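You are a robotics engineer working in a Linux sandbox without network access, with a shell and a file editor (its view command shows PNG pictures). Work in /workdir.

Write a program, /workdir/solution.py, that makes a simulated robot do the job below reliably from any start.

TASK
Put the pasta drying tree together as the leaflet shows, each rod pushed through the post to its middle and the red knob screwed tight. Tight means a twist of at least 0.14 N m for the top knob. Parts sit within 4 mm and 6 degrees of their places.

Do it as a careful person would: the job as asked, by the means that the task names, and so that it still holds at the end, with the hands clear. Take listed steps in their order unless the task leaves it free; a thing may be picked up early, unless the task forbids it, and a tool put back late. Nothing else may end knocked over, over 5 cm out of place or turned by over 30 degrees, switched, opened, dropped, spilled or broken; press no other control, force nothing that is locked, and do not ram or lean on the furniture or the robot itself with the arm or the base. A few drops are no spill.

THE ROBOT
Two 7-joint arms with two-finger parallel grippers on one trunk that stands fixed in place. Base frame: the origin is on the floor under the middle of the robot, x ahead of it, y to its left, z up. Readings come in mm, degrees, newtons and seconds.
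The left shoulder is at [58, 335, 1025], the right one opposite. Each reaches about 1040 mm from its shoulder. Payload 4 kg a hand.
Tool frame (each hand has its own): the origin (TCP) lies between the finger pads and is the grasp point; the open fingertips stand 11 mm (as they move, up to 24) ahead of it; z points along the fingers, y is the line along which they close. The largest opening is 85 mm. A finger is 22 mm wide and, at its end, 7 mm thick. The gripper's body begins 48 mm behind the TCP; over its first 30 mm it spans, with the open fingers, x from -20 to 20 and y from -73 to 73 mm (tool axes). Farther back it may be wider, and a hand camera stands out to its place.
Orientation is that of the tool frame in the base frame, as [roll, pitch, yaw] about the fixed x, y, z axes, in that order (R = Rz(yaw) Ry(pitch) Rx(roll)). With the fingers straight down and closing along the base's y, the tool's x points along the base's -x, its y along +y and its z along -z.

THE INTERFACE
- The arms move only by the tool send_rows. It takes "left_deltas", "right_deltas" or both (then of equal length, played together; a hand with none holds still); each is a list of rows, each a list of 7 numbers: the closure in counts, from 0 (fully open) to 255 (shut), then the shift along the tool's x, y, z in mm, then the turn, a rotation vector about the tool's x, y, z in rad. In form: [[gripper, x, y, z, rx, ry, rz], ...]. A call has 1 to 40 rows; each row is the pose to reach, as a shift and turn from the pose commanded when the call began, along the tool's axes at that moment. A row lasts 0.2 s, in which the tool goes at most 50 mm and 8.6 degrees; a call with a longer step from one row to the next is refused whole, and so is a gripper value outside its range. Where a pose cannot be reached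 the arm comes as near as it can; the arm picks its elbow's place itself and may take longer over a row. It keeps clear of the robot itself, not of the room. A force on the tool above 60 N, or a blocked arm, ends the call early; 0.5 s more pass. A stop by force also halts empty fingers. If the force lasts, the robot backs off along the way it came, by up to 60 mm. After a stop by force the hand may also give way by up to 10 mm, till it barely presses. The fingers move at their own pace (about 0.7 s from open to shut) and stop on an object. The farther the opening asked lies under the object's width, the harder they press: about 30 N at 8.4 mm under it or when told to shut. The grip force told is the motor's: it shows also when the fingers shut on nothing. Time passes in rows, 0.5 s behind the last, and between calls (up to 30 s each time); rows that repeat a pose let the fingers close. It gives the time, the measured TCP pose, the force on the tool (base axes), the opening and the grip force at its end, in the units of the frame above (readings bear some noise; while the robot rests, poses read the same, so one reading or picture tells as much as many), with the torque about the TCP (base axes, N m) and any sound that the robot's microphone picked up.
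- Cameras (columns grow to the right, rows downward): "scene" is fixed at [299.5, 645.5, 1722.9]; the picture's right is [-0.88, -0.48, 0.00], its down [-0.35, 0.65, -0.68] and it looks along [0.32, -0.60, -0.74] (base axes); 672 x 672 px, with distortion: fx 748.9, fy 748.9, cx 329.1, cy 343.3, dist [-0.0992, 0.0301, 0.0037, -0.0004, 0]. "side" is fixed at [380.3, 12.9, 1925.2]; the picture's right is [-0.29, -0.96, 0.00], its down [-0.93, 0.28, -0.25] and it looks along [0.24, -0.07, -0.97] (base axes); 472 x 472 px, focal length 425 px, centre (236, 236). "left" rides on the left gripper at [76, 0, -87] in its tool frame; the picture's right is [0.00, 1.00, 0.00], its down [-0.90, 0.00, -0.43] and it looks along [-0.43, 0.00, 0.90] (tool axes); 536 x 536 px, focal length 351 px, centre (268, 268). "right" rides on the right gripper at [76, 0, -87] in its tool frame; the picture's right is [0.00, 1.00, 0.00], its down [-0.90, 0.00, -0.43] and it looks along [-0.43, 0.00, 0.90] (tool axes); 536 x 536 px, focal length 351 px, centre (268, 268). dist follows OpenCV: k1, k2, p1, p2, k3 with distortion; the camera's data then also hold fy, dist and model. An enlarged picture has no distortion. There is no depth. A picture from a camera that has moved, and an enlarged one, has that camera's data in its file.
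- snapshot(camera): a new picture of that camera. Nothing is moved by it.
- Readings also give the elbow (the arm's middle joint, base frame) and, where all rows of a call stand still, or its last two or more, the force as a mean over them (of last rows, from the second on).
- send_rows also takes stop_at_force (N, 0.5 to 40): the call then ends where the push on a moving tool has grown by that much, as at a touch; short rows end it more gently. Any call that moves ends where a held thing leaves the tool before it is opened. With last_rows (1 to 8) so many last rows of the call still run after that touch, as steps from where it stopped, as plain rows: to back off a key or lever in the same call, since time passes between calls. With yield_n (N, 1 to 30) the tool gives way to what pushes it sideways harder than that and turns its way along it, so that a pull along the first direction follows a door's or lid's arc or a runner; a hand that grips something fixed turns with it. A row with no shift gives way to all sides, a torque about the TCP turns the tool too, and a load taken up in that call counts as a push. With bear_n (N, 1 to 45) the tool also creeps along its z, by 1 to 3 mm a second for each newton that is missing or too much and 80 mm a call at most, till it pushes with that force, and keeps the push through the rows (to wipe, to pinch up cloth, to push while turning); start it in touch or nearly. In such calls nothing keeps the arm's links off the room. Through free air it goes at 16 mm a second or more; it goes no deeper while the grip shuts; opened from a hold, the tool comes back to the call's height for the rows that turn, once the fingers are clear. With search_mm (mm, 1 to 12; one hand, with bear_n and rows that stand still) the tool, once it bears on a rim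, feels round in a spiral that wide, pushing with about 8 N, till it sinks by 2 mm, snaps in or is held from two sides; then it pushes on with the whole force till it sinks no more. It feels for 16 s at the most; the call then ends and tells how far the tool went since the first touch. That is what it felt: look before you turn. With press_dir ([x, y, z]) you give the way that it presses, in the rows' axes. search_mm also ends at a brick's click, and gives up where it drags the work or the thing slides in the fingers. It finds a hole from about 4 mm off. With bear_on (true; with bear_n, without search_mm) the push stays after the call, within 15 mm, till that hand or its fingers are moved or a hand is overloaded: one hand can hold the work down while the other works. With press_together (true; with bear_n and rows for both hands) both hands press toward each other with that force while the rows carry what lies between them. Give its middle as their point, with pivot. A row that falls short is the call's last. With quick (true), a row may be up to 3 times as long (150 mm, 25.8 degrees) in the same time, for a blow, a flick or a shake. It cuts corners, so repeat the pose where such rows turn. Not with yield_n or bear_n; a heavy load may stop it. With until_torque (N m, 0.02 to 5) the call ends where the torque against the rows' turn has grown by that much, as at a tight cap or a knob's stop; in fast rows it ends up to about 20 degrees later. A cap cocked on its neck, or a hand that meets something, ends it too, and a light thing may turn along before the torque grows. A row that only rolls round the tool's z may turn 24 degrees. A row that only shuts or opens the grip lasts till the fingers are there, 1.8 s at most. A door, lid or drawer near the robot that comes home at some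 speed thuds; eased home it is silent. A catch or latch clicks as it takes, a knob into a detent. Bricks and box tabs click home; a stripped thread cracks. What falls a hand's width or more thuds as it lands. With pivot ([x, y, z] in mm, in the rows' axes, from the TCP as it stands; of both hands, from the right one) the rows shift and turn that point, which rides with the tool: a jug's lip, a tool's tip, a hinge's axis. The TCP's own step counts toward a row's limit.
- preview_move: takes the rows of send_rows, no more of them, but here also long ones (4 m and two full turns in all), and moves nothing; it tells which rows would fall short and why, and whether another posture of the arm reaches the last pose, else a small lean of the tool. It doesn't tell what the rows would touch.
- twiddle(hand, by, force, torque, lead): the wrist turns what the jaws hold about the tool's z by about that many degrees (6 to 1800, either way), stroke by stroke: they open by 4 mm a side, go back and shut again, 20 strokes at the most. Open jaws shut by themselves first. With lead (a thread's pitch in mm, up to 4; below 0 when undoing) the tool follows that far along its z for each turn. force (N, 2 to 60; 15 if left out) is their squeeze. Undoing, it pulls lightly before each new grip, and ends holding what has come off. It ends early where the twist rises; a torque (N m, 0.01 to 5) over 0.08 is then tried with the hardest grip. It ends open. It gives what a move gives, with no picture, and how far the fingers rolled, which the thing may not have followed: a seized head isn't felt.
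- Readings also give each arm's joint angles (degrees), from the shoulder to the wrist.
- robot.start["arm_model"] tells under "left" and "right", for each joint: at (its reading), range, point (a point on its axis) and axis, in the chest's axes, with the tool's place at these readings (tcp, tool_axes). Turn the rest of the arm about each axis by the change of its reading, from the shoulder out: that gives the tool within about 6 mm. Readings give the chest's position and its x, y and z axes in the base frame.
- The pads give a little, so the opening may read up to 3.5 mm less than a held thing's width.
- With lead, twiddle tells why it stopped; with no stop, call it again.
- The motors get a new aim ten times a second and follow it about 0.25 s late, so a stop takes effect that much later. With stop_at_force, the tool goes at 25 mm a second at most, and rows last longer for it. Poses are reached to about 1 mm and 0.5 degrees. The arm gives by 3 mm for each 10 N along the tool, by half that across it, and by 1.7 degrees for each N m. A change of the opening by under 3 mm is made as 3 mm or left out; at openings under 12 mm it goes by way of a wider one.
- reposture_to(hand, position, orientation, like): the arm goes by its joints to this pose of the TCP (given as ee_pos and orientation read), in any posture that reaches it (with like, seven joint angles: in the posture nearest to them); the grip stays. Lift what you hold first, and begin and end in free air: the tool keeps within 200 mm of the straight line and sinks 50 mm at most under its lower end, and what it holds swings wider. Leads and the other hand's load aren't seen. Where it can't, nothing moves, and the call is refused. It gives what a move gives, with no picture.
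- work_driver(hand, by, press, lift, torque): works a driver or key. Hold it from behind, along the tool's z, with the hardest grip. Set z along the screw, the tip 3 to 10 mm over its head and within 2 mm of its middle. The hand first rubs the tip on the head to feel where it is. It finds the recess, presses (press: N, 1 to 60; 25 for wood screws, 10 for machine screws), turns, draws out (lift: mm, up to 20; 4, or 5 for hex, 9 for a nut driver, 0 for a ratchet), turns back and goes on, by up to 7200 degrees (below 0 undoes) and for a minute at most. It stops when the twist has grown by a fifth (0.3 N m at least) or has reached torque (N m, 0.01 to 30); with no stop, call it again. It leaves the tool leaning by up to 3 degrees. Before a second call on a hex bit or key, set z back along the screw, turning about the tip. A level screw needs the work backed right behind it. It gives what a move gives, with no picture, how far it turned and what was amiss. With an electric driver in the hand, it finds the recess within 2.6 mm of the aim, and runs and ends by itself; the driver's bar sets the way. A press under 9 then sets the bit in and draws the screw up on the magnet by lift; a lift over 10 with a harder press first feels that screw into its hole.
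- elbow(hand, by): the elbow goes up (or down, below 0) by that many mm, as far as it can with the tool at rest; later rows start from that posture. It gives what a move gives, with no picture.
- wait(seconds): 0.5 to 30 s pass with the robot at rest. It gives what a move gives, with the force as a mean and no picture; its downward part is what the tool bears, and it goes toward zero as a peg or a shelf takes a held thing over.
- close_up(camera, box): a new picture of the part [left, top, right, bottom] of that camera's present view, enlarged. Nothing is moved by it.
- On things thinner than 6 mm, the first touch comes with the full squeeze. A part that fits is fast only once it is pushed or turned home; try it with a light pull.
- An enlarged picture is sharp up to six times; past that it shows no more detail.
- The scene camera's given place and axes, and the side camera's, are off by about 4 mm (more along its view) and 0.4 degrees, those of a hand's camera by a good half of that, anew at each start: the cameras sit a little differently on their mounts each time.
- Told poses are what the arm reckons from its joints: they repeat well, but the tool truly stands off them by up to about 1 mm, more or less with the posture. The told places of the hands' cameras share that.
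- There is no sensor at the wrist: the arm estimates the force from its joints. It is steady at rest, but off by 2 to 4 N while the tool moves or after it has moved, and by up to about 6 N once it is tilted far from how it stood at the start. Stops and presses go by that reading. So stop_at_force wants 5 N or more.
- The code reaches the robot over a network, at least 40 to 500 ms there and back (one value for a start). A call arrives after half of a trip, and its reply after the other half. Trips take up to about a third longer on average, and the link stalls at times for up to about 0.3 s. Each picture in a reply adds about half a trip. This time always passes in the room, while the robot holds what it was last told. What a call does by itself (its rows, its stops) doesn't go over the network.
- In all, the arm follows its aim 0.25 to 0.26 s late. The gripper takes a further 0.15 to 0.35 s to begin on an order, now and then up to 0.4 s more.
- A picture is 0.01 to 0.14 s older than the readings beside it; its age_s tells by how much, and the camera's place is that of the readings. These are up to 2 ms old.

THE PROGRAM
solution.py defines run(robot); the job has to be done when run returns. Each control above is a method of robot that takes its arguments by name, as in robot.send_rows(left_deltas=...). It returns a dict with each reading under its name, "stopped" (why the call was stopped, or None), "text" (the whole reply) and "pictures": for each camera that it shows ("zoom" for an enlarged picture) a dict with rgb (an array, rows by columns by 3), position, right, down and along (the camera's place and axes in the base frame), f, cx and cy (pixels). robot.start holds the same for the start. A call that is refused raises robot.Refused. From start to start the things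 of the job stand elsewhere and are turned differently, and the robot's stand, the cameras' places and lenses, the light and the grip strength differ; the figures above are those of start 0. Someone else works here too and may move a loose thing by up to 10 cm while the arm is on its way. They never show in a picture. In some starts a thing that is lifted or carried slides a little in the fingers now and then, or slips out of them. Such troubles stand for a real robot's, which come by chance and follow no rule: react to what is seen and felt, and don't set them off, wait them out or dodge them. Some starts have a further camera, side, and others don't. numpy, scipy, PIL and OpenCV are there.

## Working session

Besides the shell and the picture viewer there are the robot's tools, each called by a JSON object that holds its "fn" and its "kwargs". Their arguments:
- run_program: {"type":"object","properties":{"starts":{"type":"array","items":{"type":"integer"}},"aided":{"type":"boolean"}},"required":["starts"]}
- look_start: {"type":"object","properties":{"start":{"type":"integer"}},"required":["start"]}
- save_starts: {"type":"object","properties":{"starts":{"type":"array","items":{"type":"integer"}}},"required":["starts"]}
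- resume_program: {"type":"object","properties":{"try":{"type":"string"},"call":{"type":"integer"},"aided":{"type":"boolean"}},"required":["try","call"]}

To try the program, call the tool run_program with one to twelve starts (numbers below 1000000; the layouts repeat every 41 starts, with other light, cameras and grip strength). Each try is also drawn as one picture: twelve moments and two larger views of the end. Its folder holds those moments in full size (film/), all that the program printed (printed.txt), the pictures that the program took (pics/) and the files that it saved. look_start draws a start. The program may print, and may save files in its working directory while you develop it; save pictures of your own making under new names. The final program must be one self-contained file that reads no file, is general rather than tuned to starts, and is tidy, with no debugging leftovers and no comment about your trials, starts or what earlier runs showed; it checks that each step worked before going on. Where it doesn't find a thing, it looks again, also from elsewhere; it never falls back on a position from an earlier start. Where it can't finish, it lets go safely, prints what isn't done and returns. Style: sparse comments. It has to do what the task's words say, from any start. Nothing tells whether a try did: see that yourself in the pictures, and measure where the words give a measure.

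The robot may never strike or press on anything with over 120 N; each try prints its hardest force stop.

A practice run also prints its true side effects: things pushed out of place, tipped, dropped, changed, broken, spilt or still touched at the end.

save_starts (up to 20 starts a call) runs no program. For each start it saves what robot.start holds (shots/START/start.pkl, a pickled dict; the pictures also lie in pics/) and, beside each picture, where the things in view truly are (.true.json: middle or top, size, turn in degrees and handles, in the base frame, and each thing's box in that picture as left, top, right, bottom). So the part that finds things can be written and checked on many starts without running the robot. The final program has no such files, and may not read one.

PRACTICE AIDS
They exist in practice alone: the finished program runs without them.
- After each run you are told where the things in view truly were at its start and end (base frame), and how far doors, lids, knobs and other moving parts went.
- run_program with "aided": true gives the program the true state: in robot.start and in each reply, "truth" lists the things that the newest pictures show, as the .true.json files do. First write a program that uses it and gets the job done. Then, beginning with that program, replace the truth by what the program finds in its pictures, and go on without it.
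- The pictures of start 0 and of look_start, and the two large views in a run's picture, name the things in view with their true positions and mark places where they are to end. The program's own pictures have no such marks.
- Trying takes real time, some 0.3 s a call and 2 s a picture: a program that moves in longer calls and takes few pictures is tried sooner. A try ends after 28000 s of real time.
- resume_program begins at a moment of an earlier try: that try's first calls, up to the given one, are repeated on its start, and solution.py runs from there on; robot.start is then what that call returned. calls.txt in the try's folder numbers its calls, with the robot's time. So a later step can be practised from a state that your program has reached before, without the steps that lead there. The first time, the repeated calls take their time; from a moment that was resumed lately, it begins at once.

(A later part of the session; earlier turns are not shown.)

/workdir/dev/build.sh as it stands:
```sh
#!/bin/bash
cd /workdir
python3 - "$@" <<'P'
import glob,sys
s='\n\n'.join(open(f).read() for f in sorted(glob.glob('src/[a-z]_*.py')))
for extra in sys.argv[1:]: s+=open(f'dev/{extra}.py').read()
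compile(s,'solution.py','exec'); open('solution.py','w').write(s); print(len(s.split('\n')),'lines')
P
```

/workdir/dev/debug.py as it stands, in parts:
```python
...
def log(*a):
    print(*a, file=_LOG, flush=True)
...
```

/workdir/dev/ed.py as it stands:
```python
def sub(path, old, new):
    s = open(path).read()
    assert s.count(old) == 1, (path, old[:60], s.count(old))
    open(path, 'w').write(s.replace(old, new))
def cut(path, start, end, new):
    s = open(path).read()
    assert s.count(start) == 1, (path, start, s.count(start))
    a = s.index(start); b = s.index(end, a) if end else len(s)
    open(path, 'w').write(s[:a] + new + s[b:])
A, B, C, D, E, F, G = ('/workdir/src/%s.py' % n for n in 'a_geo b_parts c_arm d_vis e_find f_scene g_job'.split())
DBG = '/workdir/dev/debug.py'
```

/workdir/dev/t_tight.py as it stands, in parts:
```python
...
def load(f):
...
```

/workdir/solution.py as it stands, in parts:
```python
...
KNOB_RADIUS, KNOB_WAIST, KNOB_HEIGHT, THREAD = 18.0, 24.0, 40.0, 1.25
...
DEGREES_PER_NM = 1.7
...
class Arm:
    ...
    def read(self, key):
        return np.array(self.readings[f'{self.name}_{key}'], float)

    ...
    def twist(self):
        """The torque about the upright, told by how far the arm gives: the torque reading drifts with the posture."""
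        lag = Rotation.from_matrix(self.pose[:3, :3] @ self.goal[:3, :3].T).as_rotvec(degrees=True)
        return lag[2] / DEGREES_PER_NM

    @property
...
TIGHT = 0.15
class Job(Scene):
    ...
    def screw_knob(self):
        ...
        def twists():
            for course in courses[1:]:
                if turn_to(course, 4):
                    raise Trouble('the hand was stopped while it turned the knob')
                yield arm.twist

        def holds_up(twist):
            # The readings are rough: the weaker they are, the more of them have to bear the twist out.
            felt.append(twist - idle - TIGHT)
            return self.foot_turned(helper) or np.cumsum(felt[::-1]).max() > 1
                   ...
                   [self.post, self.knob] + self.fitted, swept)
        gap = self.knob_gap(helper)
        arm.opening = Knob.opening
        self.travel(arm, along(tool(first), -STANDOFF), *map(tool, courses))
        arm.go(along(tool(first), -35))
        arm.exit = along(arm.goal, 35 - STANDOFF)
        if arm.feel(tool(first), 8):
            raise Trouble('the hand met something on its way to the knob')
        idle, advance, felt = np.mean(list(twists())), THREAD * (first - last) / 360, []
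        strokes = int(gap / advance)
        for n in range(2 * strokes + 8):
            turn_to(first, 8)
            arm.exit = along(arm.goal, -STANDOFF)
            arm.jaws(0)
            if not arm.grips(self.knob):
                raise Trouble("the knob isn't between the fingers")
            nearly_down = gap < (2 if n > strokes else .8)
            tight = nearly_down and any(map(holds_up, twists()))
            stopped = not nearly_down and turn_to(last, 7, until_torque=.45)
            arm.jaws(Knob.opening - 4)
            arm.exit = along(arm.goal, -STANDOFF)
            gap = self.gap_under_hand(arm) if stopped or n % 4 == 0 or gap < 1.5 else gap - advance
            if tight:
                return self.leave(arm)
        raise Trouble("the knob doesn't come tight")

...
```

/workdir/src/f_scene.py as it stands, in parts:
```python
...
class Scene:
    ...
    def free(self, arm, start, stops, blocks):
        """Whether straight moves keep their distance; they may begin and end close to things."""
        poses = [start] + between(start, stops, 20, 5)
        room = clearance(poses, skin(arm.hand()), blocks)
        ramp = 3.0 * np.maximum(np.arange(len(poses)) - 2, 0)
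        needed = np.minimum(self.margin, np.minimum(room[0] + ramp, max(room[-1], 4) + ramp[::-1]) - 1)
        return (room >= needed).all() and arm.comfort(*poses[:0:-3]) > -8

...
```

```bash
cd /workdir/dev; cat > t_tight3.py <<'E'
from t_tight import *
for f in sorted(glob.glob('../runs/*/log.txt')):
    r=load(f)
    if not r or not len(r[1]): continue
    head,idle,st=r
    idle=idle[-9:]; out=[]
    for w in (0,.5,1):
        mix=lambda s:w*s[...,0]+(1-w)*s[...,1]/1.7
        line=np.polyval(np.polyfit(range(9),mix(idle),1),range(9))
        felt=[];free=[0];fire=None;fm=[0];tm=[]
        for k,(s,adv,z,t) in enumerate(st):
            for j,x in enumerate(s):
                felt.append(mix(x)-line[j]-.15)
                c=np.cumsum(felt[::-1]).max()
                if 96<=adv<200: free.append(c)
                if fire is None and c>1: fire=(k,j)
            m=np.mean(felt[-len(s):])+.15
            if 96<=adv<200: fm.append(m)
            elif adv<10 or adv>350: tm+=list(np.array(felt[-len(s):])+.15)
        out.append(f'w{w}: {max(free):.2f} free {max(fm):.2f} tight {np.mean(tm) if tm else 0:.2f} {fire}')
    print(f[8:20],' | '.join(out),len(st))
E
python3 t_tight3.py
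```

```text
030_start58/ w0: 0.05 free 0.07 tight 0.54 (3, 0) | w0.5: 0.00 free 0.03 tight 0.45 (3, 0) | w1: 0.18 free 0.00 tight 0.37 (3, 1) 5
030_start59/ w0: 0.11 free 0.13 tight 0.56 (1, 2) | w0.5: 0.06 free 0.12 tight 0.54 (1, 3) | w1: 0.26 free 0.12 tight 0.51 (1, 3) 2
030_start60/ w0: 0.00 free 0.04 tight 0.47 (1, 3) | w0.5: 0.01 free 0.06 tight 0.49 (1, 2) | w1: 0.04 free 0.08 tight 0.52 (1, 2) 3
031_start48/ w0: 0.00 free 0.03 tight 0.66 (1, 7) | w0.5: 0.00 free 0.05 tight 0.72 (1, 7) | w1: 0.11 free 0.07 tight 0.78 (1, 6) 3
031_start57/ w0: 0.00 free 0.04 tight 0.44 (1, 8) | w0.5: 0.01 free 0.07 tight 0.43 (1, 8) | w1: 0.08 free 0.10 tight 0.42 (1, 8) 3
032_start57/ w0: 0.00 free 0.00 tight 0.38 (2, 3) | w0.5: 0.00 free 0.00 tight 0.40 (2, 3) | w1: 0.02 free 0.07 tight 0.43 (2, 1) 3
032_start82/ w0: 0.00 free 0.00 tight 0.47 (1, 8) | w0.5: 0.00 free 0.00 tight 0.54 (2, 0) | w1: 0.08 free 0.02 tight 0.61 (2, 0) 3
032_start83/ w0: 0.00 free 0.02 tight 0.43 (1, 7) | w0.5: 0.00 free 0.00 tight 0.39 (1, 8) | w1: 0.00 free 0.00 tight 0.35 (2, 1) 4
032_start86/ w0: 0.04 free 0.05 tight 0.00 (2, 6) | w0.5: 0.00 free 0.03 tight 0.00 (2, 6) | w1: 0.02 free 0.06 tight 0.00 (2, 6) 3
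033_start85/ w0: 0.00 free 0.00 tight 0.38 (0, 8) | w0.5: 0.00 free 0.00 tight 0.37 (0, 8) | w1: 0.00 free 0.00 tight 0.36 (1, 0) 3
033_start88/ w0: 0.02 free 0.04 tight 0.45 (2, 8) | w0.5: 0.00 free 0.03 tight 0.50 (2, 8) | w1: 0.00 free 0.03 tight 0.54 (2, 8) 4
034_start90/ w0: 0.00 free 0.00 tight 0.54 (0, 7) | w0.5: 0.00 free 0.00 tight 0.50 (1, 0) | w1: 0.00 free 0.00 tight 0.47 (1, 1) 2
034_start91/ w0: 0.08 free 0.06 tight 0.00 (2, 7) | w0.5: 0.02 free 0.06 tight 0.00 (2, 7) | w1: 0.02 free 0.05 tight 0.00 (2, 7) 3
037_start20/ w0: 0.00 free 0.03 tight 0.90 (2, 8) | w0.5: 0.04 free 0.01 tight 0.87 (3, 0) | w1: 0.10 free 0.00 tight 0.84 (3, 0) 4
039_start22/ w0: 0.00 free 0.00 tight 0.79 (0, 1) | w0.5: 0.00 free 0.00 tight 0.65 (0, 1) | w1: 0.00 free 0.00 tight 0.50 (0, 2) 1
045_start33/ w0: 0.15 free 0.10 tight 0.00 None | w0.5: 0.24 free 0.07 tight 0.00 None | w1: 0.52 free 0.11 tight 0.00 None 6
045_start36/ w0: 0.03 free 0.07 tight 0.00 (3, 7) | w0.5: 0.04 free 0.08 tight 0.00 (3, 8) | w1: 0.13 free 0.11 tight 0.00 (3, 8) 4
045_start77/ w0: 0.00 free 0.02 tight 0.40 (2, 1) | w0.5: 0.00 free 0.02 tight 0.40 (2, 1) | w1: 0.04 free 0.02 tight 0.40 (2, 1) 4
046_start29/ w0: 0.00 free 0.00 tight 0.00 (0, 7) | w0.5: 0.00 free 0.00 tight 0.00 (0, 8) | w1: 0.00 free 0.00 tight 0.00 (0, 8) 1
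046_start33/ w0: 0.00 free 0.00 tight 0.21 (7, 0) | w0.5: 0.01 free 0.05 tight 0.26 (6, 2) | w1: 0.27 free 0.12 tight 0.30 (6, 0) 8
```

```bash
cd /workdir/dev; cat > /tmp/e2.py <<'E'
from ed import *
sub(C, '''        """The torque about the upright, told by how far the arm gives: the torque reading drifts with the posture."""
''', '''        """The torque about the upright: the mean of what the arm reads and of what its giving way tells."""
''')
sub(C, "        return lag[2] / DEGREES_PER_NM\n", "        return (self.read('ft_torque')[2] + lag[2] / DEGREES_PER_NM) / 2\n")
sub(G, '''        def holds_up(twist):
''', '''        def holds_up(twist, bias):
''')
sub(G, "felt.append(twist - idle - TIGHT)", "felt.append(twist - bias - TIGHT)")
sub(G, '''        idle, advance, felt = np.mean(list(twists())), THREAD * (first - last) / 360, []
''', '''        idle = np.polyval(np.polyfit(courses[1:], list(twists()), 1), courses[1:])
        advance, felt = THREAD * (first - last) / 360, []
''')
sub(G, "any(map(holds_up, twists()))", "any(map(holds_up, twists(), idle))")
E
PYTHONPATH=. python3 /tmp/e2.py; ./build.sh; awk 'length > 120' ../solution.py; sed -n '/def screw_knob/,/def fit_knob/p' ../solution.py; cp ../solution.py clean_047.py; python3 -m pyflakes ../solution.py 2>&1 | head
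```

```text
2042 lines
    def screw_knob(self):
        """Runs the knob down in strokes, then turns on in short steps till the twist stays up."""
        arm, hold, first, last = self.widest_stroke()
        helper, courses = self.other(arm), np.linspace(first, last, 10)

        def tool(course):
            return pose(self.top() + gap * UP) @ gripping(hold, course)

        def turn_to(course, step, **options):
            now = first + wrap(bearing(arm.goal[:3, 2]) - first)
            stops = [tool(c) for c in np.linspace(now, course, int(abs(course - now) / step) + 2)[1:]]
            return arm.play(between(arm.goal, stops, 20, 8.4), **options)

        def twists():
            for course in courses[1:]:
                if turn_to(course, 4):
                    raise Trouble('the hand was stopped while it turned the knob')
                yield arm.twist

        def holds_up(twist, bias):
            # The readings are rough: the weaker they are, the more of them have to bear the twist out.
            felt.append(twist - bias - TIGHT)
            return self.foot_turned(helper) or np.cumsum(felt[::-1]).max() > 1
        gap = 4
        swept = [box for course in courses[::3] for box in placed(tool(course), hand_blocks(Knob.opening))]
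        self.watch(helper, self.around_top(), last - 50 if arm.side < 0 else first + 50, 14, 300,
                   [self.post, self.knob] + self.fitted, swept)
        gap = self.knob_gap(helper)
        arm.opening = Knob.opening
        self.travel(arm, along(tool(first), -STANDOFF), *map(tool, courses))
        arm.go(along(tool(first), -35))
        arm.exit = along(arm.goal, 35 - STANDOFF)
        if arm.feel(tool(first), 8):
            raise Trouble('the hand met something on its way to the knob')
        idle = np.polyval(np.polyfit(courses[1:], list(twists()), 1), courses[1:])
        advance, felt = THREAD * (first - last) / 360, []
        strokes = int(gap / advance)
        for n in range(2 * strokes + 8):
            turn_to(first, 8)
            arm.exit = along(arm.goal, -STANDOFF)
            arm.jaws(0)
            if not arm.grips(self.knob):
                raise Trouble("the knob isn't between the fingers")
            nearly_down = gap < (2 if n > strokes else .8)
            tight = nearly_down and any(map(holds_up, twists(), idle))
            stopped = not nearly_down and turn_to(last, 7, until_torque=.45)
            arm.jaws(Knob.opening - 4)
            arm.exit = along(arm.goal, -STANDOFF)
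            gap = self.gap_under_hand(arm) if stopped or n % 4 == 0 or gap < 1.5 else gap - advance
            if tight:
                return self.leave(arm)
        raise Trouble("the knob doesn't come tight")

    def fit_knob(self):
python3.13: No module named pyflakes
```

{"fn": "run_program", "kwargs": {"starts": [39,40,287,288]}}

```text
start 39: the program ran to its end; ended at 1099 s after 624 calls; force stops 0; side effects: none; picture: runs/047_start39/film.png
truly, at the start (base frame, mm): marble foot middle [731.0, -40.0, 755.0], turned 7.0 degrees; drilled post middle [687.0, 145.0, 766.0], turned -86.0 degrees; drying rod middle [671.0, 347.0, 769.0], turned -86.0 degrees; drying rod middle [674.0, 302.0, 769.0], turned -86.0 degrees; drying rod middle [677.0, 257.0, 769.0], turned -86.0 degrees; drying rod middle [681.0, 212.0, 769.0], turned -86.0 degrees; drying rod middle [683.0, -465.0, 769.0], turned -94.0 degrees; drying rod middle [686.0, -420.0, 769.0], turned -94.0 degrees; drying rod middle [689.0, -375.0, 769.0], turned -94.0 degrees; drying rod middle [693.0, -330.0, 769.0], turned -94.0 degrees; top knob middle [766.0, -276.0, 770.0], turned 137.0 degrees; rod board middle [690.0, -360.0, 755.0], turned -94.0 degrees; post board middle [679.0, 242.0, 755.0], turned -86.0 degrees
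truly, at the end (base frame, mm): marble foot middle [731.0, -40.0, 755.0], turned 7.0 degrees; drilled post middle [731.0, -40.0, 877.0], turned -173.0 degrees; drying rod middle [731.0, -40.0, 970.0], turned -174.0 degrees; drying rod middle [731.0, -39.0, 930.0], turned -174.0 degrees; drying rod middle [731.0, -41.0, 890.0], turned -175.0 degrees; drying rod middle [731.0, -40.0, 850.0], turned -175.0 degrees; drying rod middle [730.0, -40.0, 950.0], turned -83.0 degrees; drying rod middle [732.0, -40.0, 910.0], turned -82.0 degrees; drying rod middle [729.0, -40.0, 870.0], turned -85.0 degrees; drying rod middle [730.0, -40.0, 830.0], turned -85.0 degrees; top knob middle [731.0, -40.0, 1016.0], turned 141.0 degrees; rod board middle [690.0, -360.0, 755.0], turned -94.0 degrees
screw the knob on: the knob slipped out of the right hand
The tree is put together.

start 40: the program ran to its end; ended at 945 s after 538 calls; force stops 0; side effects: none; picture: runs/047_start40/film.png
truly, at the start (base frame, mm): marble foot middle [679.0, -31.0, 755.0], turned -163.0 degrees; drilled post middle [734.0, 128.0, 766.0], turned -91.0 degrees; drying rod middle [737.0, 331.0, 769.0], turned -91.0 degrees; drying rod middle [737.0, 286.0, 769.0], turned -91.0 degrees; drying rod middle [736.0, 241.0, 769.0], turned -91.0 degrees; drying rod middle [735.0, 196.0, 769.0], turned -91.0 degrees; drying rod middle [753.0, -433.0, 769.0], turned -89.0 degrees; drying rod middle [752.0, -388.0, 769.0], turned -89.0 degrees; drying rod middle [752.0, -343.0, 769.0], turned -89.0 degrees; drying rod middle [751.0, -298.0, 769.0], turned -89.0 degrees; top knob middle [668.0, -174.0, 760.0], turned -29.0 degrees; rod board middle [752.0, -328.0, 755.0], turned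 -89.0 degrees
truly, at the end (base frame, mm): marble foot middle [679.0, -31.0, 755.0], turned -163.0 degrees; drilled post middle [679.0, -32.0, 877.0], turned -163.0 degrees; drying rod middle [679.0, -33.0, 970.0], turned -165.0 degrees; drying rod middle [678.0, -30.0, 930.0], turned -165.0 degrees; drying rod middle [678.0, -30.0, 890.0], turned -165.0 degrees; drying rod middle [678.0, -30.0, 850.0], turned -165.0 degrees; drying rod middle [679.0, -32.0, 950.0], turned -73.0 degrees; drying rod middle [678.0, -32.0, 910.0], turned -73.0 degrees; drying rod middle [678.0, -32.0, 870.0], turned -74.0 degrees; drying rod middle [678.0, -32.0, 830.0], turned -74.0 degrees; top knob middle [679.0, -32.0, 1016.0], turned -40.0 degrees
The tree is put together.

start 287: the program ran to its end; ended at 1155 s after 571 calls; force stops 0; side effects: none; picture: runs/047_start287/film.png
truly, at the start (base frame, mm): marble foot middle [676.0, -66.0, 755.0], turned 89.0 degrees; drilled post middle [670.0, 135.0, 766.0], turned -97.0 degrees; drying rod middle [696.0, 336.0, 769.0], turned -97.0 degrees; drying rod middle [690.0, 292.0, 769.0], turned -97.0 degrees; drying rod middle [684.0, 247.0, 769.0], turned -97.0 degrees; drying rod middle [678.0, 202.0, 769.0], turned -97.0 degrees; drying rod middle [691.0, -425.0, 769.0], turned -90.0 degrees; drying rod middle [690.0, -380.0, 769.0], turned -90.0 degrees; drying rod middle [690.0, -335.0, 769.0], turned -90.0 degrees; drying rod middle [690.0, -290.0, 769.0], turned -90.0 degrees; top knob middle [788.0, -235.0, 770.0], turned 163.0 degrees; post board middle [682.0, 232.0, 755.0], turned -97.0 degrees; rod board middle [690.0, -320.0, 755.0], turned -90.0 degrees
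truly, at the end (base frame, mm): marble foot middle [676.0, -66.0, 755.0], turned 89.0 degrees; drilled post middle [676.0, -67.0, 877.0], turned 179.0 degrees; drying rod middle [676.0, -67.0, 930.0], turned 178.0 degrees; drying rod middle [675.0, -65.0, 970.0], turned 178.0 degrees; drying rod middle [676.0, -67.0, 890.0], turned 178.0 degrees; drying rod middle [676.0, -66.0, 850.0], turned 177.0 degrees; drying rod middle [676.0, -67.0, 950.0], turned -92.0 degrees; drying rod middle [677.0, -67.0, 910.0], turned -93.0 degrees; drying rod middle [676.0, -66.0, 870.0], turned -92.0 degrees; drying rod middle [676.0, -67.0, 830.0], turned -93.0 degrees; top knob middle [676.0, -67.0, 1016.0], turned 164.0 degrees; rod board middle [690.0, -320.0, 755.0], turned -90.0 degrees
The tree is put together.

start 288: the program ran to its end; ended at 924 s after 532 calls; force stops 0; side effects: none; picture: runs/047_start288/film.png
truly, at the start (base frame, mm): marble foot middle [735.0, -43.0, 755.0], turned -80.0 degrees; drilled post middle [687.0, 140.0, 766.0], turned -87.0 degrees; drying rod middle [677.0, 343.0, 769.0], turned -87.0 degrees; drying rod middle [679.0, 298.0, 769.0], turned -87.0 degrees; drying rod middle [681.0, 253.0, 769.0], turned -87.0 degrees; drying rod middle [683.0, 208.0, 769.0], turned -87.0 degrees; drying rod middle [696.0, -446.0, 769.0], turned -90.0 degrees; drying rod middle [697.0, -401.0, 769.0], turned -90.0 degrees; drying rod middle [697.0, -356.0, 769.0], turned -90.0 degrees; drying rod middle [697.0, -311.0, 769.0], turned -90.0 degrees; top knob middle [618.0, -192.0, 760.0], turned 102.0 degrees; rod board middle [697.0, -341.0, 755.0], turned -90.0 degrees; post board middle [682.0, 238.0, 755.0],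 turned -87.0 degrees
truly, at the end (base frame, mm): marble foot middle [735.0, -43.0, 755.0], turned -80.0 degrees; drilled post middle [735.0, -43.0, 877.0], turned -171.0 degrees; drying rod middle [735.0, -45.0, 970.0], turned -172.0 degrees; drying rod middle [735.0, -44.0, 930.0], turned -172.0 degrees; drying rod middle [735.0, -43.0, 890.0], turned -172.0 degrees; drying rod middle [735.0, -43.0, 850.0], turned -173.0 degrees; drying rod middle [735.0, -43.0, 870.0], turned -83.0 degrees; drying rod middle [736.0, -43.0, 950.0], turned -83.0 degrees; drying rod middle [736.0, -43.0, 910.0], turned -82.0 degrees; drying rod middle [734.0, -43.0, 830.0], turned -83.0 degrees; top knob middle [735.0, -43.0, 1016.0], turned 87.0 degrees; rod board middle [697.0, -342.0, 755.0], turned -90.0 degrees
fit rod 8: the rod isn't where it was
The tree is put together.
```

View /workdir/runs/047_start39/film.png

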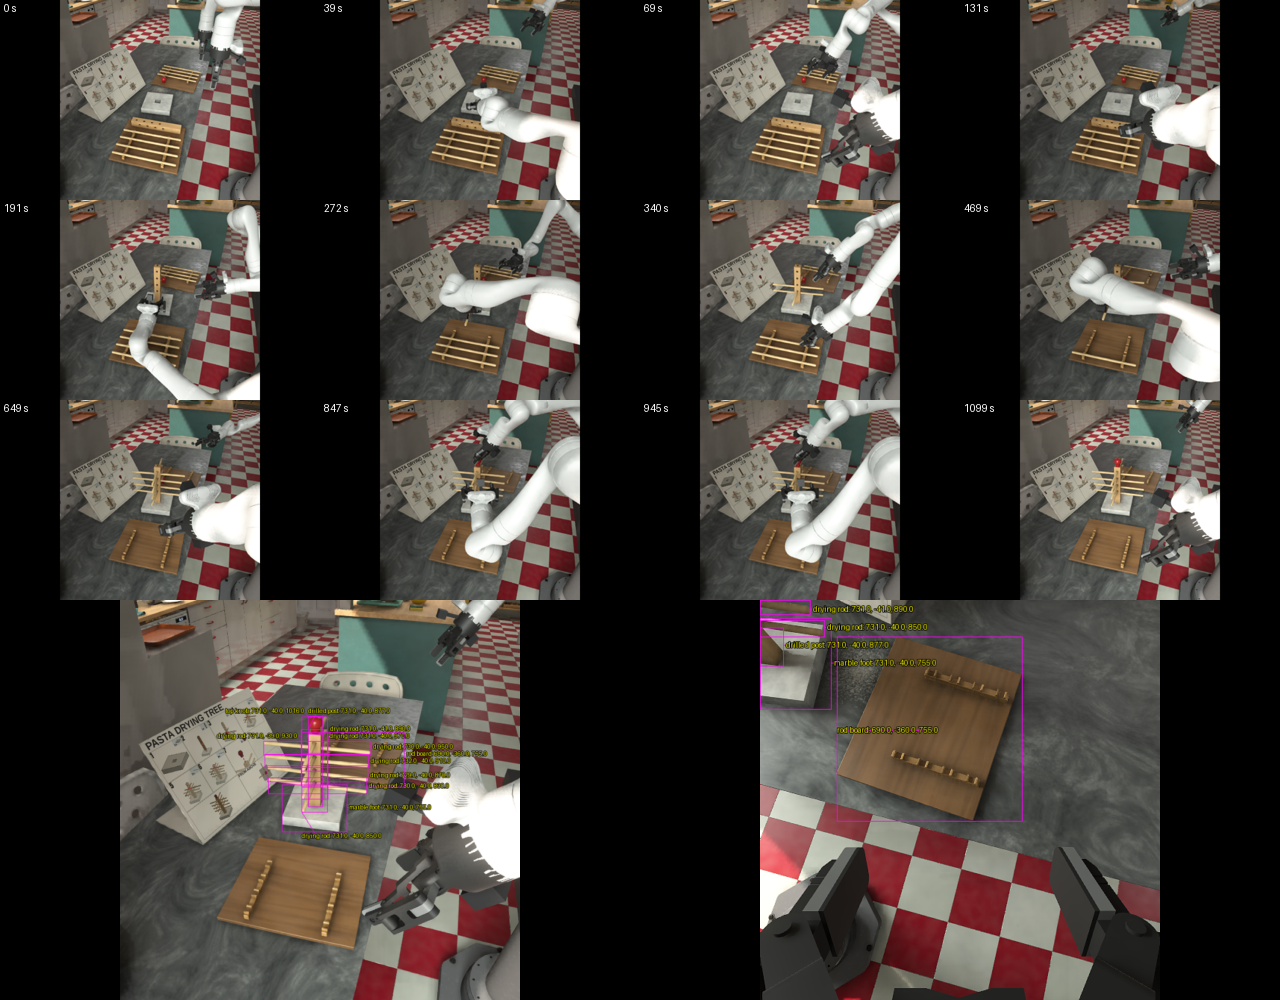

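```bash
cd /workdir; cmp solution.py dev/clean_047.py && echo same; ls runs/047_start39; wc -l runs/047_start39/calls.txt; tail -70 runs/047_start39/calls.txt | cut -c1-220
```

```text
same
calls.txt
film
film.png
pics
printed.txt
solution.py
624 runs/047_start39/calls.txt
555 1000.1 s close_up
556 1001.5 s send_rows
557 1001.7 s close_up
558 1003.1 s send_rows
559 1003.2 s close_up
560 1004.6 s send_rows
561 1004.8 s close_up
562 1006.1 s send_rows
563 1006.3 s close_up
564 1007.5 s send_rows
565 1007.6 s close_up
566 1011.0 s send_rows
567 1013.0 s send_rows
568 1014.4 s send_rows
569 1014.5 s close_up
570 1015.9 s send_rows
571 1016.1 s close_up
572 1018.2 s send_rows
573 1018.3 s close_up
574 1020.5 s send_rows
575 1020.6 s close_up
576 1022.8 s send_rows
577 1025.9 s reposture_to
578 1026.0 s preview_move
579 1026.2 s close_up
580 1027.0 s preview_move
581 1028.2 s send_rows
582 1028.3 s close_up
583 1030.4 s send_rows
584 1033.8 s reposture_to
585 1037.2 s reposture_to
586 1040.5 s reposture_to
587 1040.6 s preview_move
588 1040.8 s close_up
589 1041.5 s preview_move
590 1042.8 s send_rows
591 1042.9 s close_up
592 1045.3 s send_rows
593 1050.0 s reposture_to
594 1054.7 s reposture_to
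595 1054.8 s preview_move
596 1056.1 s send_rows
597 1057.2 s send_rows
598 1059.6 s send_rows
599 1060.9 s send_rows
600 1061.7 s send_rows
601 1062.6 s send_rows
602 1064.0 s send_rows
603 1066.1 s send_rows
604 1066.3 s preview_move
605 1067.5 s send_rows
606 1067.6 s close_up
607 1068.3 s preview_move
608 1069.4 s send_rows
609 1069.6 s close_up
610 1071.9 s send_rows
611 1075.5 s reposture_to
612 1075.7 s preview_move
613 1075.8 s close_up
614 1076.7 s preview_move
615 1078.0 s send_rows
616 1078.1 s close_up
617 1081.4 s reposture_to
618 1084.2 s reposture_to
619 1087.0 s reposture_to
620 1089.8 s reposture_to
621 1089.9 s preview_move
622 1094.5 s reposture_to
623 1098.9 s reposture_to
624 1099.1 s preview_move
```

{"fn": "run_program", "kwargs": {"starts": [289,290,291,292]}}

```text
start 289: the program ran to its end; ended at 943 s after 496 calls; force stops 0; side effects: none; picture: runs/048_start289/film.png
truly, at the start (base frame, mm): marble foot middle [731.0, -10.0, 755.0], turned -32.0 degrees; drilled post middle [731.0, 200.0, 766.0], turned -88.0 degrees; drying rod middle [723.0, 403.0, 769.0], turned -88.0 degrees; drying rod middle [725.0, 358.0, 769.0], turned -88.0 degrees; drying rod middle [726.0, 313.0, 769.0], turned -88.0 degrees; drying rod middle [728.0, 268.0, 769.0], turned -88.0 degrees; drying rod middle [721.0, -399.0, 769.0], turned -91.0 degrees; drying rod middle [722.0, -354.0, 769.0], turned -91.0 degrees; drying rod middle [723.0, -309.0, 769.0], turned -91.0 degrees; drying rod middle [724.0, -264.0, 769.0], turned -91.0 degrees; top knob middle [653.0, -185.0, 770.0], turned -94.0 degrees; post board middle [727.0, 298.0, 755.0], turned -88.0 degrees; rod board middle [724.0, -294.0, 755.0], turned -91.0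 degrees
truly, at the end (base frame, mm): marble foot middle [731.0, -10.0, 755.0], turned -32.0 degrees; drilled post middle [731.0, -10.0, 877.0], turned -123.0 degrees; drying rod middle [731.0, -9.0, 970.0], turned -123.0 degrees; drying rod middle [731.0, -10.0, 930.0], turned -123.0 degrees; drying rod middle [730.0, -9.0, 890.0], turned -124.0 degrees; drying rod middle [731.0, -10.0, 850.0], turned -124.0 degrees; drying rod middle [732.0, -8.0, 950.0], turned -32.0 degrees; drying rod middle [731.0, -9.0, 910.0], turned -33.0 degrees; drying rod middle [731.0, -9.0, 870.0], turned -34.0 degrees; drying rod middle [731.0, -9.0, 830.0], turned -33.0 degrees; top knob middle [731.0, -10.0, 1016.0], turned -93.0 degrees
The tree is put together.

start 290: the program ran to its end; ended at 905 s after 509 calls; force stops 0; side effects: none; picture: runs/048_start290/film.png
truly, at the start (base frame, mm): marble foot middle [711.0, 64.0, 755.0], turned -81.0 degrees; drilled post middle [734.0, 250.0, 766.0], turned -86.0 degrees; drying rod middle [719.0, 453.0, 769.0], turned -86.0 degrees; drying rod middle [722.0, 408.0, 769.0], turned -86.0 degrees; drying rod middle [725.0, 363.0, 769.0], turned -86.0 degrees; drying rod middle [728.0, 318.0, 769.0], turned -86.0 degrees; drying rod middle [760.0, -375.0, 769.0], turned -86.0 degrees; drying rod middle [757.0, -330.0, 769.0], turned -86.0 degrees; drying rod middle [754.0, -285.0, 769.0], turned -86.0 degrees; drying rod middle [751.0, -241.0, 769.0], turned -86.0 degrees; top knob middle [718.0, -164.0, 770.0], turned 93.0 degrees; rod board middle [753.0, -271.0, 755.0], turned -86.0 degrees
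truly, at the end (base frame, mm): marble foot middle [711.0, 64.0, 755.0], turned -81.0 degrees; drilled post middle [711.0, 64.0, 877.0], turned -172.0 degrees; drying rod middle [711.0, 64.0, 970.0], turned -172.0 degrees; drying rod middle [711.0, 63.0, 930.0], turned -171.0 degrees; drying rod middle [711.0, 64.0, 890.0], turned -172.0 degrees; drying rod middle [711.0, 65.0, 850.0], turned -173.0 degrees; drying rod middle [710.0, 64.0, 950.0], turned -82.0 degrees; drying rod middle [709.0, 64.0, 910.0], turned -81.0 degrees; drying rod middle [710.0, 64.0, 870.0], turned -81.0 degrees; drying rod middle [709.0, 64.0, 830.0], turned -83.0 degrees; top knob middle [711.0, 64.0, 1016.0], turned 92.0 degrees; post board middle [726.0, 347.0, 755.0], turned -86.0 degrees
The tree is put together.

start 291: the program ran to its end; ended at 1329 s after 733 calls; force stops 0; side effects: none; picture: runs/048_start291/film.png
truly, at the start (base frame, mm): marble foot middle [787.0, -152.0, 755.0], turned 157.0 degrees; drilled post middle [736.0, 27.0, 766.0], turned -95.0 degrees; drying rod middle [751.0, 230.0, 769.0], turned -95.0 degrees; drying rod middle [747.0, 185.0, 769.0], turned -95.0 degrees; drying rod middle [744.0, 140.0, 769.0], turned -95.0 degrees; drying rod middle [740.0, 95.0, 769.0], turned -95.0 degrees; drying rod middle [727.0, -529.0, 769.0], turned -89.0 degrees; drying rod middle [726.0, -484.0, 769.0], turned -89.0 degrees; drying rod middle [726.0, -439.0, 769.0], turned -89.0 degrees; drying rod middle [725.0, -394.0, 769.0], turned -89.0 degrees; top knob middle [666.0, -296.0, 770.0], turned 23.0 degrees
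truly, at the end (base frame, mm): marble foot middle [787.0, -151.0, 755.0], turned 157.0 degrees; drilled post middle [787.0, -151.0, 877.0], turned -113.0 degrees; drying rod middle [786.0, -151.0, 970.0], turned -113.0 degrees; drying rod middle [786.0, -151.0, 930.0], turned -113.0 degrees; drying rod middle [786.0, -151.0, 890.0], turned -113.0 degrees; drying rod middle [786.0, -150.0, 850.0], turned -113.0 degrees; drying rod middle [786.0, -153.0, 910.0], turned -24.0 degrees; drying rod middle [786.0, -152.0, 830.0], turned -24.0 degrees; drying rod middle [786.0, -153.0, 870.0], turned -24.0 degrees; drying rod middle [786.0, -153.0, 950.0], turned -24.0 degrees; top knob middle [787.0, -151.0, 1016.0], turned 95.0 degrees; rod board middle [726.0, -423.0, 755.0], turned -90.0 degrees
screw the knob on: the knob isn't where it was
The tree is put together.

start 292: the program ran to its end; ended at 1054 s after 568 calls; force stops 0; side effects: none; picture: runs/048_start292/film.png
truly, at the start (base frame, mm): marble foot middle [689.0, -41.0, 755.0], turned -162.0 degrees; drilled post middle [707.0, 143.0, 766.0], turned -91.0 degrees; drying rod middle [708.0, 346.0, 769.0], turned -91.0 degrees; drying rod middle [708.0, 301.0, 769.0], turned -91.0 degrees; drying rod middle [707.0, 256.0, 769.0], turned -91.0 degrees; drying rod middle [707.0, 211.0, 769.0], turned -91.0 degrees; drying rod middle [691.0, -431.0, 769.0], turned -89.0 degrees; drying rod middle [691.0, -386.0, 769.0], turned -89.0 degrees; drying rod middle [690.0, -341.0, 769.0], turned -89.0 degrees; drying rod middle [689.0, -296.0, 769.0], turned -89.0 degrees; top knob middle [608.0, -240.0, 770.0], turned -53.0 degrees; rod board middle [690.0, -326.0, 755.0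], turned -89.0 degrees; post board middle [707.0, 241.0, 755.0], turned -91.0 degrees
truly, at the end (base frame, mm): marble foot middle [689.0, -41.0, 755.0], turned -162.0 degrees; drilled post middle [689.0, -41.0, 877.0], turned -162.0 degrees; drying rod middle [689.0, -41.0, 970.0], turned -163.0 degrees; drying rod middle [689.0, -40.0, 930.0], turned -163.0 degrees; drying rod middle [689.0, -40.0, 890.0], turned -163.0 degrees; drying rod middle [689.0, -40.0, 850.0], turned -164.0 degrees; drying rod middle [689.0, -41.0, 830.0], turned -73.0 degrees; drying rod middle [691.0, -40.0, 950.0], turned 107.0 degrees; drying rod middle [689.0, -41.0, 870.0], turned -74.0 degrees; drying rod middle [689.0, -41.0, 910.0], turned -72.0 degrees; top knob middle [689.0, -41.0, 1016.0], turned -51.0 degrees
fit rod 7: the rod isn't where it should be
The tree is put together.
```

{"fn": "run_program", "kwargs": {"starts": [293,294,295,296]}}

```text
start 293: the program ran to its end; ended at 892 s after 507 calls; force stops 0; side effects: none; picture: runs/049_start293/film.png
truly, at the start (base frame, mm): marble foot middle [693.0, -59.0, 755.0], turned 31.0 degrees; drilled post middle [739.0, 125.0, 766.0], turned -93.0 degrees; drying rod middle [747.0, 328.0, 769.0], turned -93.0 degrees; drying rod middle [745.0, 283.0, 769.0], turned -93.0 degrees; drying rod middle [743.0, 238.0, 769.0], turned -93.0 degrees; drying rod middle [741.0, 193.0, 769.0], turned -93.0 degrees; drying rod middle [716.0, -446.0, 769.0], turned -95.0 degrees; drying rod middle [719.0, -401.0, 769.0], turned -95.0 degrees; drying rod middle [723.0, -356.0, 769.0], turned -95.0 degrees; drying rod middle [726.0, -311.0, 769.0], turned -95.0 degrees; top knob middle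 [645.0, -230.0, 770.0], turned -134.0 degrees; post board middle [742.0, 223.0, 755.0], turned -93.0 degrees; rod board middle [724.0, -341.0, 755.0], turned -95.0 degrees
truly, at the end (base frame, mm): marble foot middle [693.0, -59.0, 755.0], turned 31.0 degrees; drilled post middle [693.0, -59.0, 877.0], turned -149.0 degrees; drying rod middle [693.0, -58.0, 970.0], turned -150.0 degrees; drying rod middle [693.0, -58.0, 930.0], turned -150.0 degrees; drying rod middle [693.0, -58.0, 890.0], turned -150.0 degrees; drying rod middle [694.0, -60.0, 850.0], turned -150.0 degrees; drying rod middle [694.0, -58.0, 950.0], turned -60.0 degrees; drying rod middle [694.0, -59.0, 910.0], turned -60.0 degrees; drying rod middle [694.0, -59.0, 870.0], turned -60.0 degrees; drying rod middle [692.0, -60.0, 830.0], turned -61.0 degrees; top knob middle [693.0, -59.0, 1016.0], turned -122.0 degrees; rod board middle [724.0, -345.0, 755.0], turned -94.0 degrees
The tree is put together.

start 294: the program ran to its end; ended at 1252 s after 644 calls; force stops 0; side effects: none; picture: runs/049_start294/film.png
truly, at the start (base frame, mm): marble foot middle [719.0, 58.0, 755.0], turned -34.0 degrees; drilled post middle [688.0, 245.0, 766.0], turned -88.0 degrees; drying rod middle [680.0, 448.0, 769.0], turned -88.0 degrees; drying rod middle [682.0, 403.0, 769.0], turned -88.0 degrees; drying rod middle [683.0, 358.0, 769.0], turned -88.0 degrees; drying rod middle [685.0, 313.0, 769.0], turned -88.0 degrees; drying rod middle [698.0, -354.0, 769.0], turned -82.0 degrees; drying rod middle [691.0, -310.0, 769.0], turned -82.0 degrees; drying rod middle [685.0, -265.0, 769.0], turned -82.0 degrees; drying rod middle [678.0, -221.0, 769.0], turned -82.0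 degrees; top knob middle [772.0, -72.0, 758.0], turned -149.0 degrees; rod board middle [683.0, -250.0, 755.0], turned -82.0 degrees; post board middle [684.0, 343.0, 755.0], turned -88.0 degrees
truly, at the end (base frame, mm): marble foot middle [719.0, 58.0, 755.0], turned -34.0 degrees; drilled post middle [719.0, 58.0, 877.0], turned -125.0 degrees; drying rod middle [718.0, 59.0, 970.0], turned -124.0 degrees; drying rod middle [719.0, 58.0, 930.0], turned -125.0 degrees; drying rod middle [718.0, 58.0, 890.0], turned -126.0 degrees; drying rod middle [719.0, 58.0, 850.0], turned -126.0 degrees; drying rod middle [719.0, 58.0, 870.0], turned -36.0 degrees; drying rod middle [718.0, 57.0, 910.0], turned -36.0 degrees; drying rod middle [718.0, 57.0, 950.0], turned -36.0 degrees; drying rod middle [719.0, 58.0, 830.0], turned -36.0 degrees; top knob middle [719.0, 58.0, 1016.0], turned -120.0 degrees; post board middle [684.0, 343.0, 755.0], turned -88.0 degrees
stand the post: the left hand met something on its way to the post
The tree is put together.

start 295: the program ran to its end; ended at 1261 s after 620 calls; force stops 0; side effects: none; picture: runs/049_start295/film.png
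truly, at the start (base frame, mm): marble foot middle [664.0, -14.0, 755.0], turned -89.0 degrees; drilled post middle [696.0, 140.0, 766.0], turned -93.0 degrees; drying rod middle [707.0, 342.0, 769.0], turned -93.0 degrees; drying rod middle [704.0, 297.0, 769.0], turned -93.0 degrees; drying rod middle [702.0, 252.0, 769.0], turned -93.0 degrees; drying rod middle [699.0, 208.0, 769.0], turned -93.0 degrees; drying rod middle [682.0, -408.0, 769.0], turned -90.0 degrees; drying rod middle [681.0, -363.0, 769.0], turned -90.0 degrees; drying rod middle [681.0, -318.0, 769.0], turned -90.0 degrees; drying rod middle [681.0, -273.0, 769.0], turned -90.0 degrees; top knob middle [728.0, -154.0, 760.0], turned -141.0 degrees; rod board middle [681.0, -303.0, 755.0], turned -90.0 degrees
truly, at the end (base frame, mm): marble foot middle [664.0, -14.0, 755.0], turned -89.0 degrees; drilled post middle [665.0, -14.0, 877.0], turned -180.0 degrees; drying rod middle [664.0, -14.0, 970.0], turned 179.0 degrees; drying rod middle [664.0, -15.0, 930.0], turned 179.0 degrees; drying rod middle [665.0, -14.0, 890.0], turned 179.0 degrees; drying rod middle [665.0, -14.0, 850.0], turned 179.0 degrees; drying rod middle [665.0, -14.0, 950.0], turned -91.0 degrees; drying rod middle [665.0, -14.0, 910.0], turned -91.0 degrees; drying rod middle [664.0, -14.0, 870.0], turned -91.0 degrees; drying rod middle [665.0, -14.0, 830.0], turned -91.0 degrees; top knob middle [665.0, -14.0, 1016.0], turned -141.0 degrees; rod board middle [681.0, -303.0, 755.0], turned -90.0 degrees
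stand the post: the left hand met something on its way to the post
The tree is put together.

start 296: the program ran to its end; ended at 1012 s after 584 calls; force stops 0; side effects: none; picture: runs/049_start296/film.png
truly, at the start (base frame, mm): marble foot middle [698.0, -95.0, 755.0], turned 4.0 degrees; drilled post middle [692.0, 91.0, 766.0], turned -89.0 degrees; drying rod middle [687.0, 294.0, 769.0], turned -89.0 degrees; drying rod middle [688.0, 249.0, 769.0], turned -89.0 degrees; drying rod middle [689.0, 204.0, 769.0], turned -89.0 degrees; drying rod middle [689.0, 159.0, 769.0], turned -89.0 degrees; drying rod middle [668.0, -499.0, 769.0], turned -95.0 degrees; drying rod middle [673.0, -454.0, 769.0], turned -95.0 degrees; drying rod middle [677.0, -409.0, 769.0], turned -95.0 degrees; drying rod middle [681.0, -364.0, 769.0], turned -95.0 degrees; top knob middle [597.0, -263.0, 770.0], turned -103.0 degrees; rod board middle [678.0, -394.0, 755.0], turned -95.0 degrees; post board middle [689.0, 189.0, 755.0], turned -89.0 degrees
truly, at the end (base frame, mm): marble foot middle [698.0, -95.0, 755.0], turned 4.0 degrees; drilled post middle [698.0, -95.0, 877.0], turned -177.0 degrees; drying rod middle [698.0, -96.0, 970.0], turned -178.0 degrees; drying rod middle [698.0, -95.0, 930.0], turned -178.0 degrees; drying rod middle [699.0, -97.0, 890.0], turned -178.0 degrees; drying rod middle [699.0, -96.0, 850.0], turned -178.0 degrees; drying rod middle [697.0, -95.0, 870.0], turned -88.0 degrees; drying rod middle [698.0, -95.0, 950.0], turned -88.0 degrees; drying rod middle [697.0, -95.0, 910.0], turned -88.0 degrees; drying rod middle [697.0, -95.0, 830.0], turned -88.0 degrees; top knob middle [698.0, -95.0, 1016.0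], turned -105.0 degrees; rod board middle [678.0, -394.0, 755.0], turned -95.0 degrees
fit rod 6: the rod isn't where it should be
The tree is put together.
```

View /workdir/runs/049_start295/film.png

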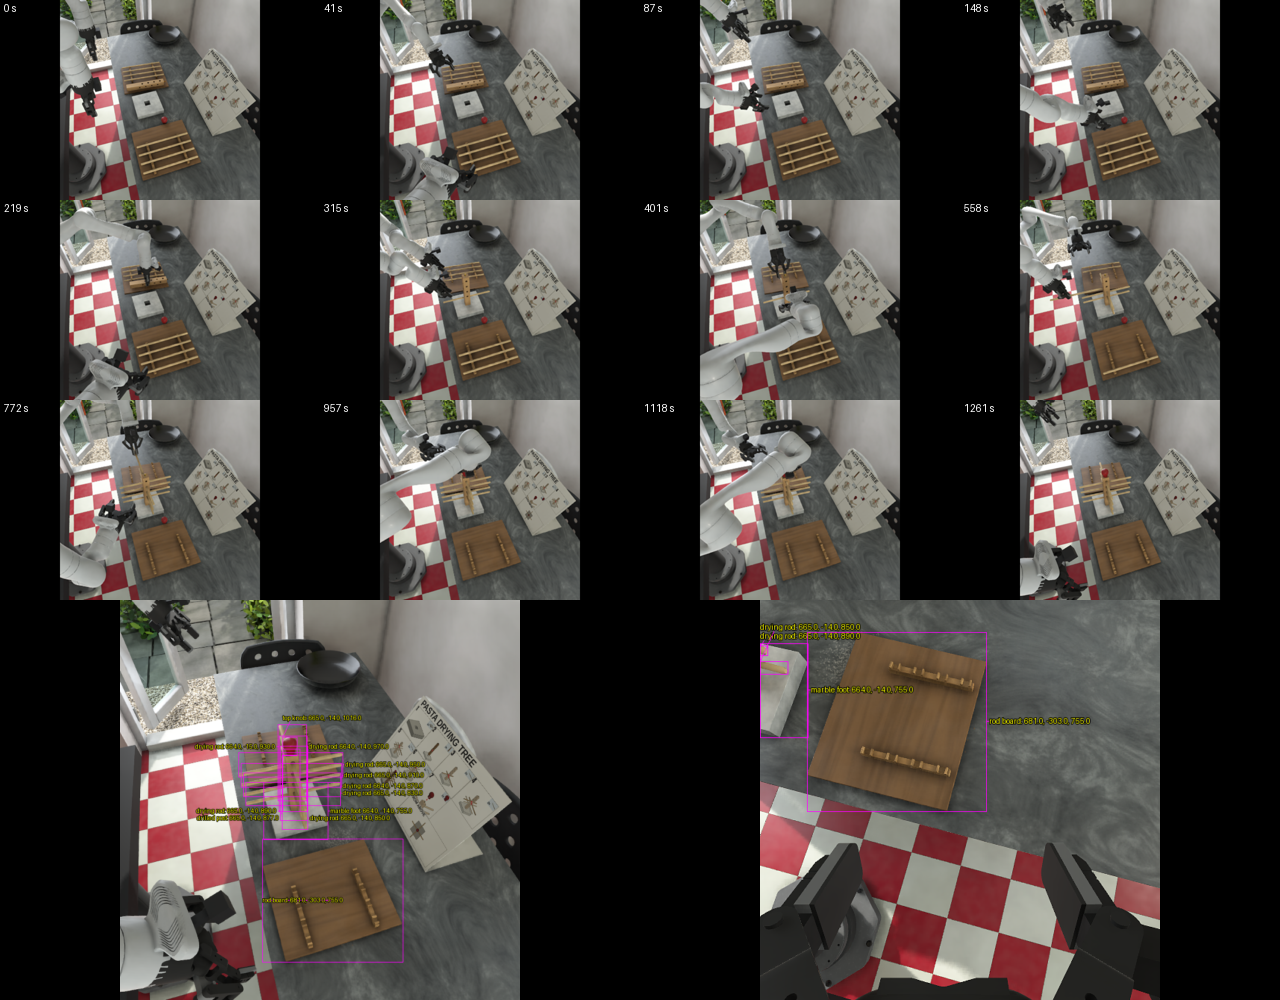

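```bash
cd /workdir; grep -n "met something" -B32 -A22 src/f_scene.py | sed -n 1,120p; sed -n 30,140p runs/049_start295/calls.txt | awk '{printf "%s:%s:%s  ", $1,$2,substr($4,1,4)} END{print ""}'; ls runs/049_start295/pics | head -60 | tr '\n' ' '
```

```text
253-        kind, plans = type(parts[0]), []
254-        for rank, hold in enumerate(kind.holds):
255-            if plans and min(plan.cost for plan in plans) < 5 * rank - 60:
256-                break
257-            for arm in self.arms:
258-                places = self.usable(arm, hold, kind.opening, spots, leads, self.obstacles(*parts) + list(extra),
259-                                     kind.spins)
260-                for part in parts if places else ():
261-                    picks = self.picks(arm, hold, part, self.obstacles(part) + list(extra))
262-                    plans += [Plan(5 * rank + a + b + np.dot(apart(pick, place), (.03, .1)),
263-                                   arm, part, hold, opening, grip, pick, place, lead)
264-                              for a, opening, grip, pick in picks for b, _, place, lead in places]
265-        return min(plans, key=lambda plan: plan.cost, default=None)
266-
267-    def grasp(self, plan):
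268-        """Looks at a part once more from close by, and closes the jaws on it."""
269-        arm, part = plan.arm, plan.part
270-        part.pose = before = plan.pick @ plan.grip
271-        arm.opening = plan.opening
272-        self.travel(arm, along(plan.pick, -STANDOFF), plan.pick)
273-        if refit([self.look(arm, part.corners())], part, 12, 4 * (part is not self.knob))[0] < .4:
274-            raise Trouble(f"the {part.name} isn't where it was")
275-        if apart(before, part.pose)[0] > 10:
276-            raise Trouble(f'the {part.name} has moved')
277-        self.close_on(arm, part, part.pose @ inv(plan.grip), plan.hold.rise > 8)
278-        arm.source = part.pose
279-
280-    def close_on(self, arm, part, tool, low=False):
281-        arm.exit = arm.goal
282-        arm.go(along(tool, -35))
283-        if arm.feel(tool, 8) or low and arm.feel(shifted(tool, -6 * UP), 6, 1):
284-            if apart(arm.pose, tool)[0] > 8:
285:                raise Trouble(f'the {arm.name} hand met something on its way to the {part.name}')
286-            arm.go(shifted(arm.goal, 1.5 * UP))
287-        opening = arm.opening
288-        arm.jaws(0)
289-        if not arm.grips(part):
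290-            arm.jaws(opening)
291-            raise Trouble(f'the {arm.name} hand missed the {part.name}')
292-        arm.held, arm.grip = part, inv(arm.pose) @ part.pose
293-
294-    def bring(self, plan):
295-        """Takes the part and carries it to its lead."""
296-        arm = plan.arm
297-        self.grasp(plan)
298-        arm.exit = None
299-        arm.go(shifted(arm.goal, 20 * UP), step=12)
300-        self.travel(arm, shifted(plan.place, plan.lead), plan.place)
301-        arm.exit = arm.goal
302-
303-    def release(self, arm):
304-        part, arm.held = arm.held, None
305-        arm.jaws(part.opening)
306-        arm.exit = along(arm.goal, -STANDOFF)
307-        self.leave(arm)
30:62.1:repo  31:65.5:repo  32:65.8:prev  33:69.7:repo  34:73.8:repo  35:74.1:prev  36:74.4:clos  37:78.5:repo  38:78.8:prev  39:79.1:clos  40:83.2:repo  41:86.7:repo  42:86.9:prev  43:87.2:snap  44:90.9:repo  45:94.1:repo  46:94.4:prev  47:94.7:snap  48:98.6:repo  49:102.5:repo  50:102.8:prev  51:103.1:snap  52:107.9:repo  53:112.5:repo  54:112.7:prev  55:113.0:snap  56:132.1:repo  57:132.3:prev  58:132.7:clos  59:136.6:repo  60:140.4:repo  61:140.7:prev  62:141.0:clos  63:144.6:repo  64:147.9:repo  65:148.2:prev  66:148.4:clos  67:151.1:send  68:154.3:repo  69:157.3:repo  70:157.6:prev  71:157.9:clos  72:159.3:send  73:161.3:send  74:163.1:send  75:164.6:send  76:168.0:repo  77:168.2:prev  78:168.5:snap  79:172.2:repo  80:175.4:repo  81:175.7:prev  82:176.0:snap  83:179.7:repo  84:183.5:repo  85:183.8:prev  86:184.1:snap  87:188.9:repo  88:193.4:repo  89:193.7:prev  90:194.0:snap  91:206.8:send  92:210.0:repo  93:213.0:repo  94:213.3:prev  95:213.6:clos  96:215.0:send  97:217.6:send  98:219.2:send  99:220.6:send  100:221.1:prev  101:226.7:send  102:231.6:repo  103:236.2:repo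  104:238.8:repo  105:239.1:prev  106:239.4:clos  107:239.8:clos  108:242.1:send  109:242.4:clos  110:242.8:clos  111:244.3:send  112:248.3:send  113:250.8:send  114:253.0:send  115:253.3:clos  116:255.8:send  117:259.0:repo  118:262.2:repo  119:262.5:prev  120:263.9:send  121:264.2:clos  122:265.5:send  123:268.1:send  124:269.5:send  125:270.9:send  126:271.9:prev  127:278.8:send  128:279.1:prev  129:280.8:send  130:283.3:repo  131:283.6:prev  132:284.0:clos  133:284.4:clos  134:287.0:send  135:289.8:send  136:290.1:clos  137:296.9:send  138:298.3:send  139:300.4:send  140:300.7:clos  
000_left.json 000_left.png 000_right.json 000_right.png 000_scene.json 000_scene.png 000_side.json 000_side.png 005_left.json 005_left.png 010_left.json 010_left.png 016_right.json 016_right.png 021_right.json 021_right.png 025_zoom.json 025_zoom.png 030_zoom.json 030_zoom.png 033_zoom.json 033_zoom.png 037_zoom.json 037_zoom.png 046_zoom.json 046_zoom.png 050_zoom.json 050_zoom.png 055_left.json 055_left.png 060_left.json 060_left.png 065_right.json 065_right.png 070_right.json 070_right.png 074_zoom.json 074_zoom.png 079_zoom.json 079_zoom.png 084_zoom.json 084_zoom.png 090_zoom.json 090_zoom.png 098_left.json 098_left.png 102_left.json 102_left.png 107_right.json 107_right.png 112_right.json 112_right.png 118_zoom.json 118_zoom.png 131_zoom.json 131_zoom.png 132_zoom.json 132_zoom.png 134_zoom.json 134_zoom.png 
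```

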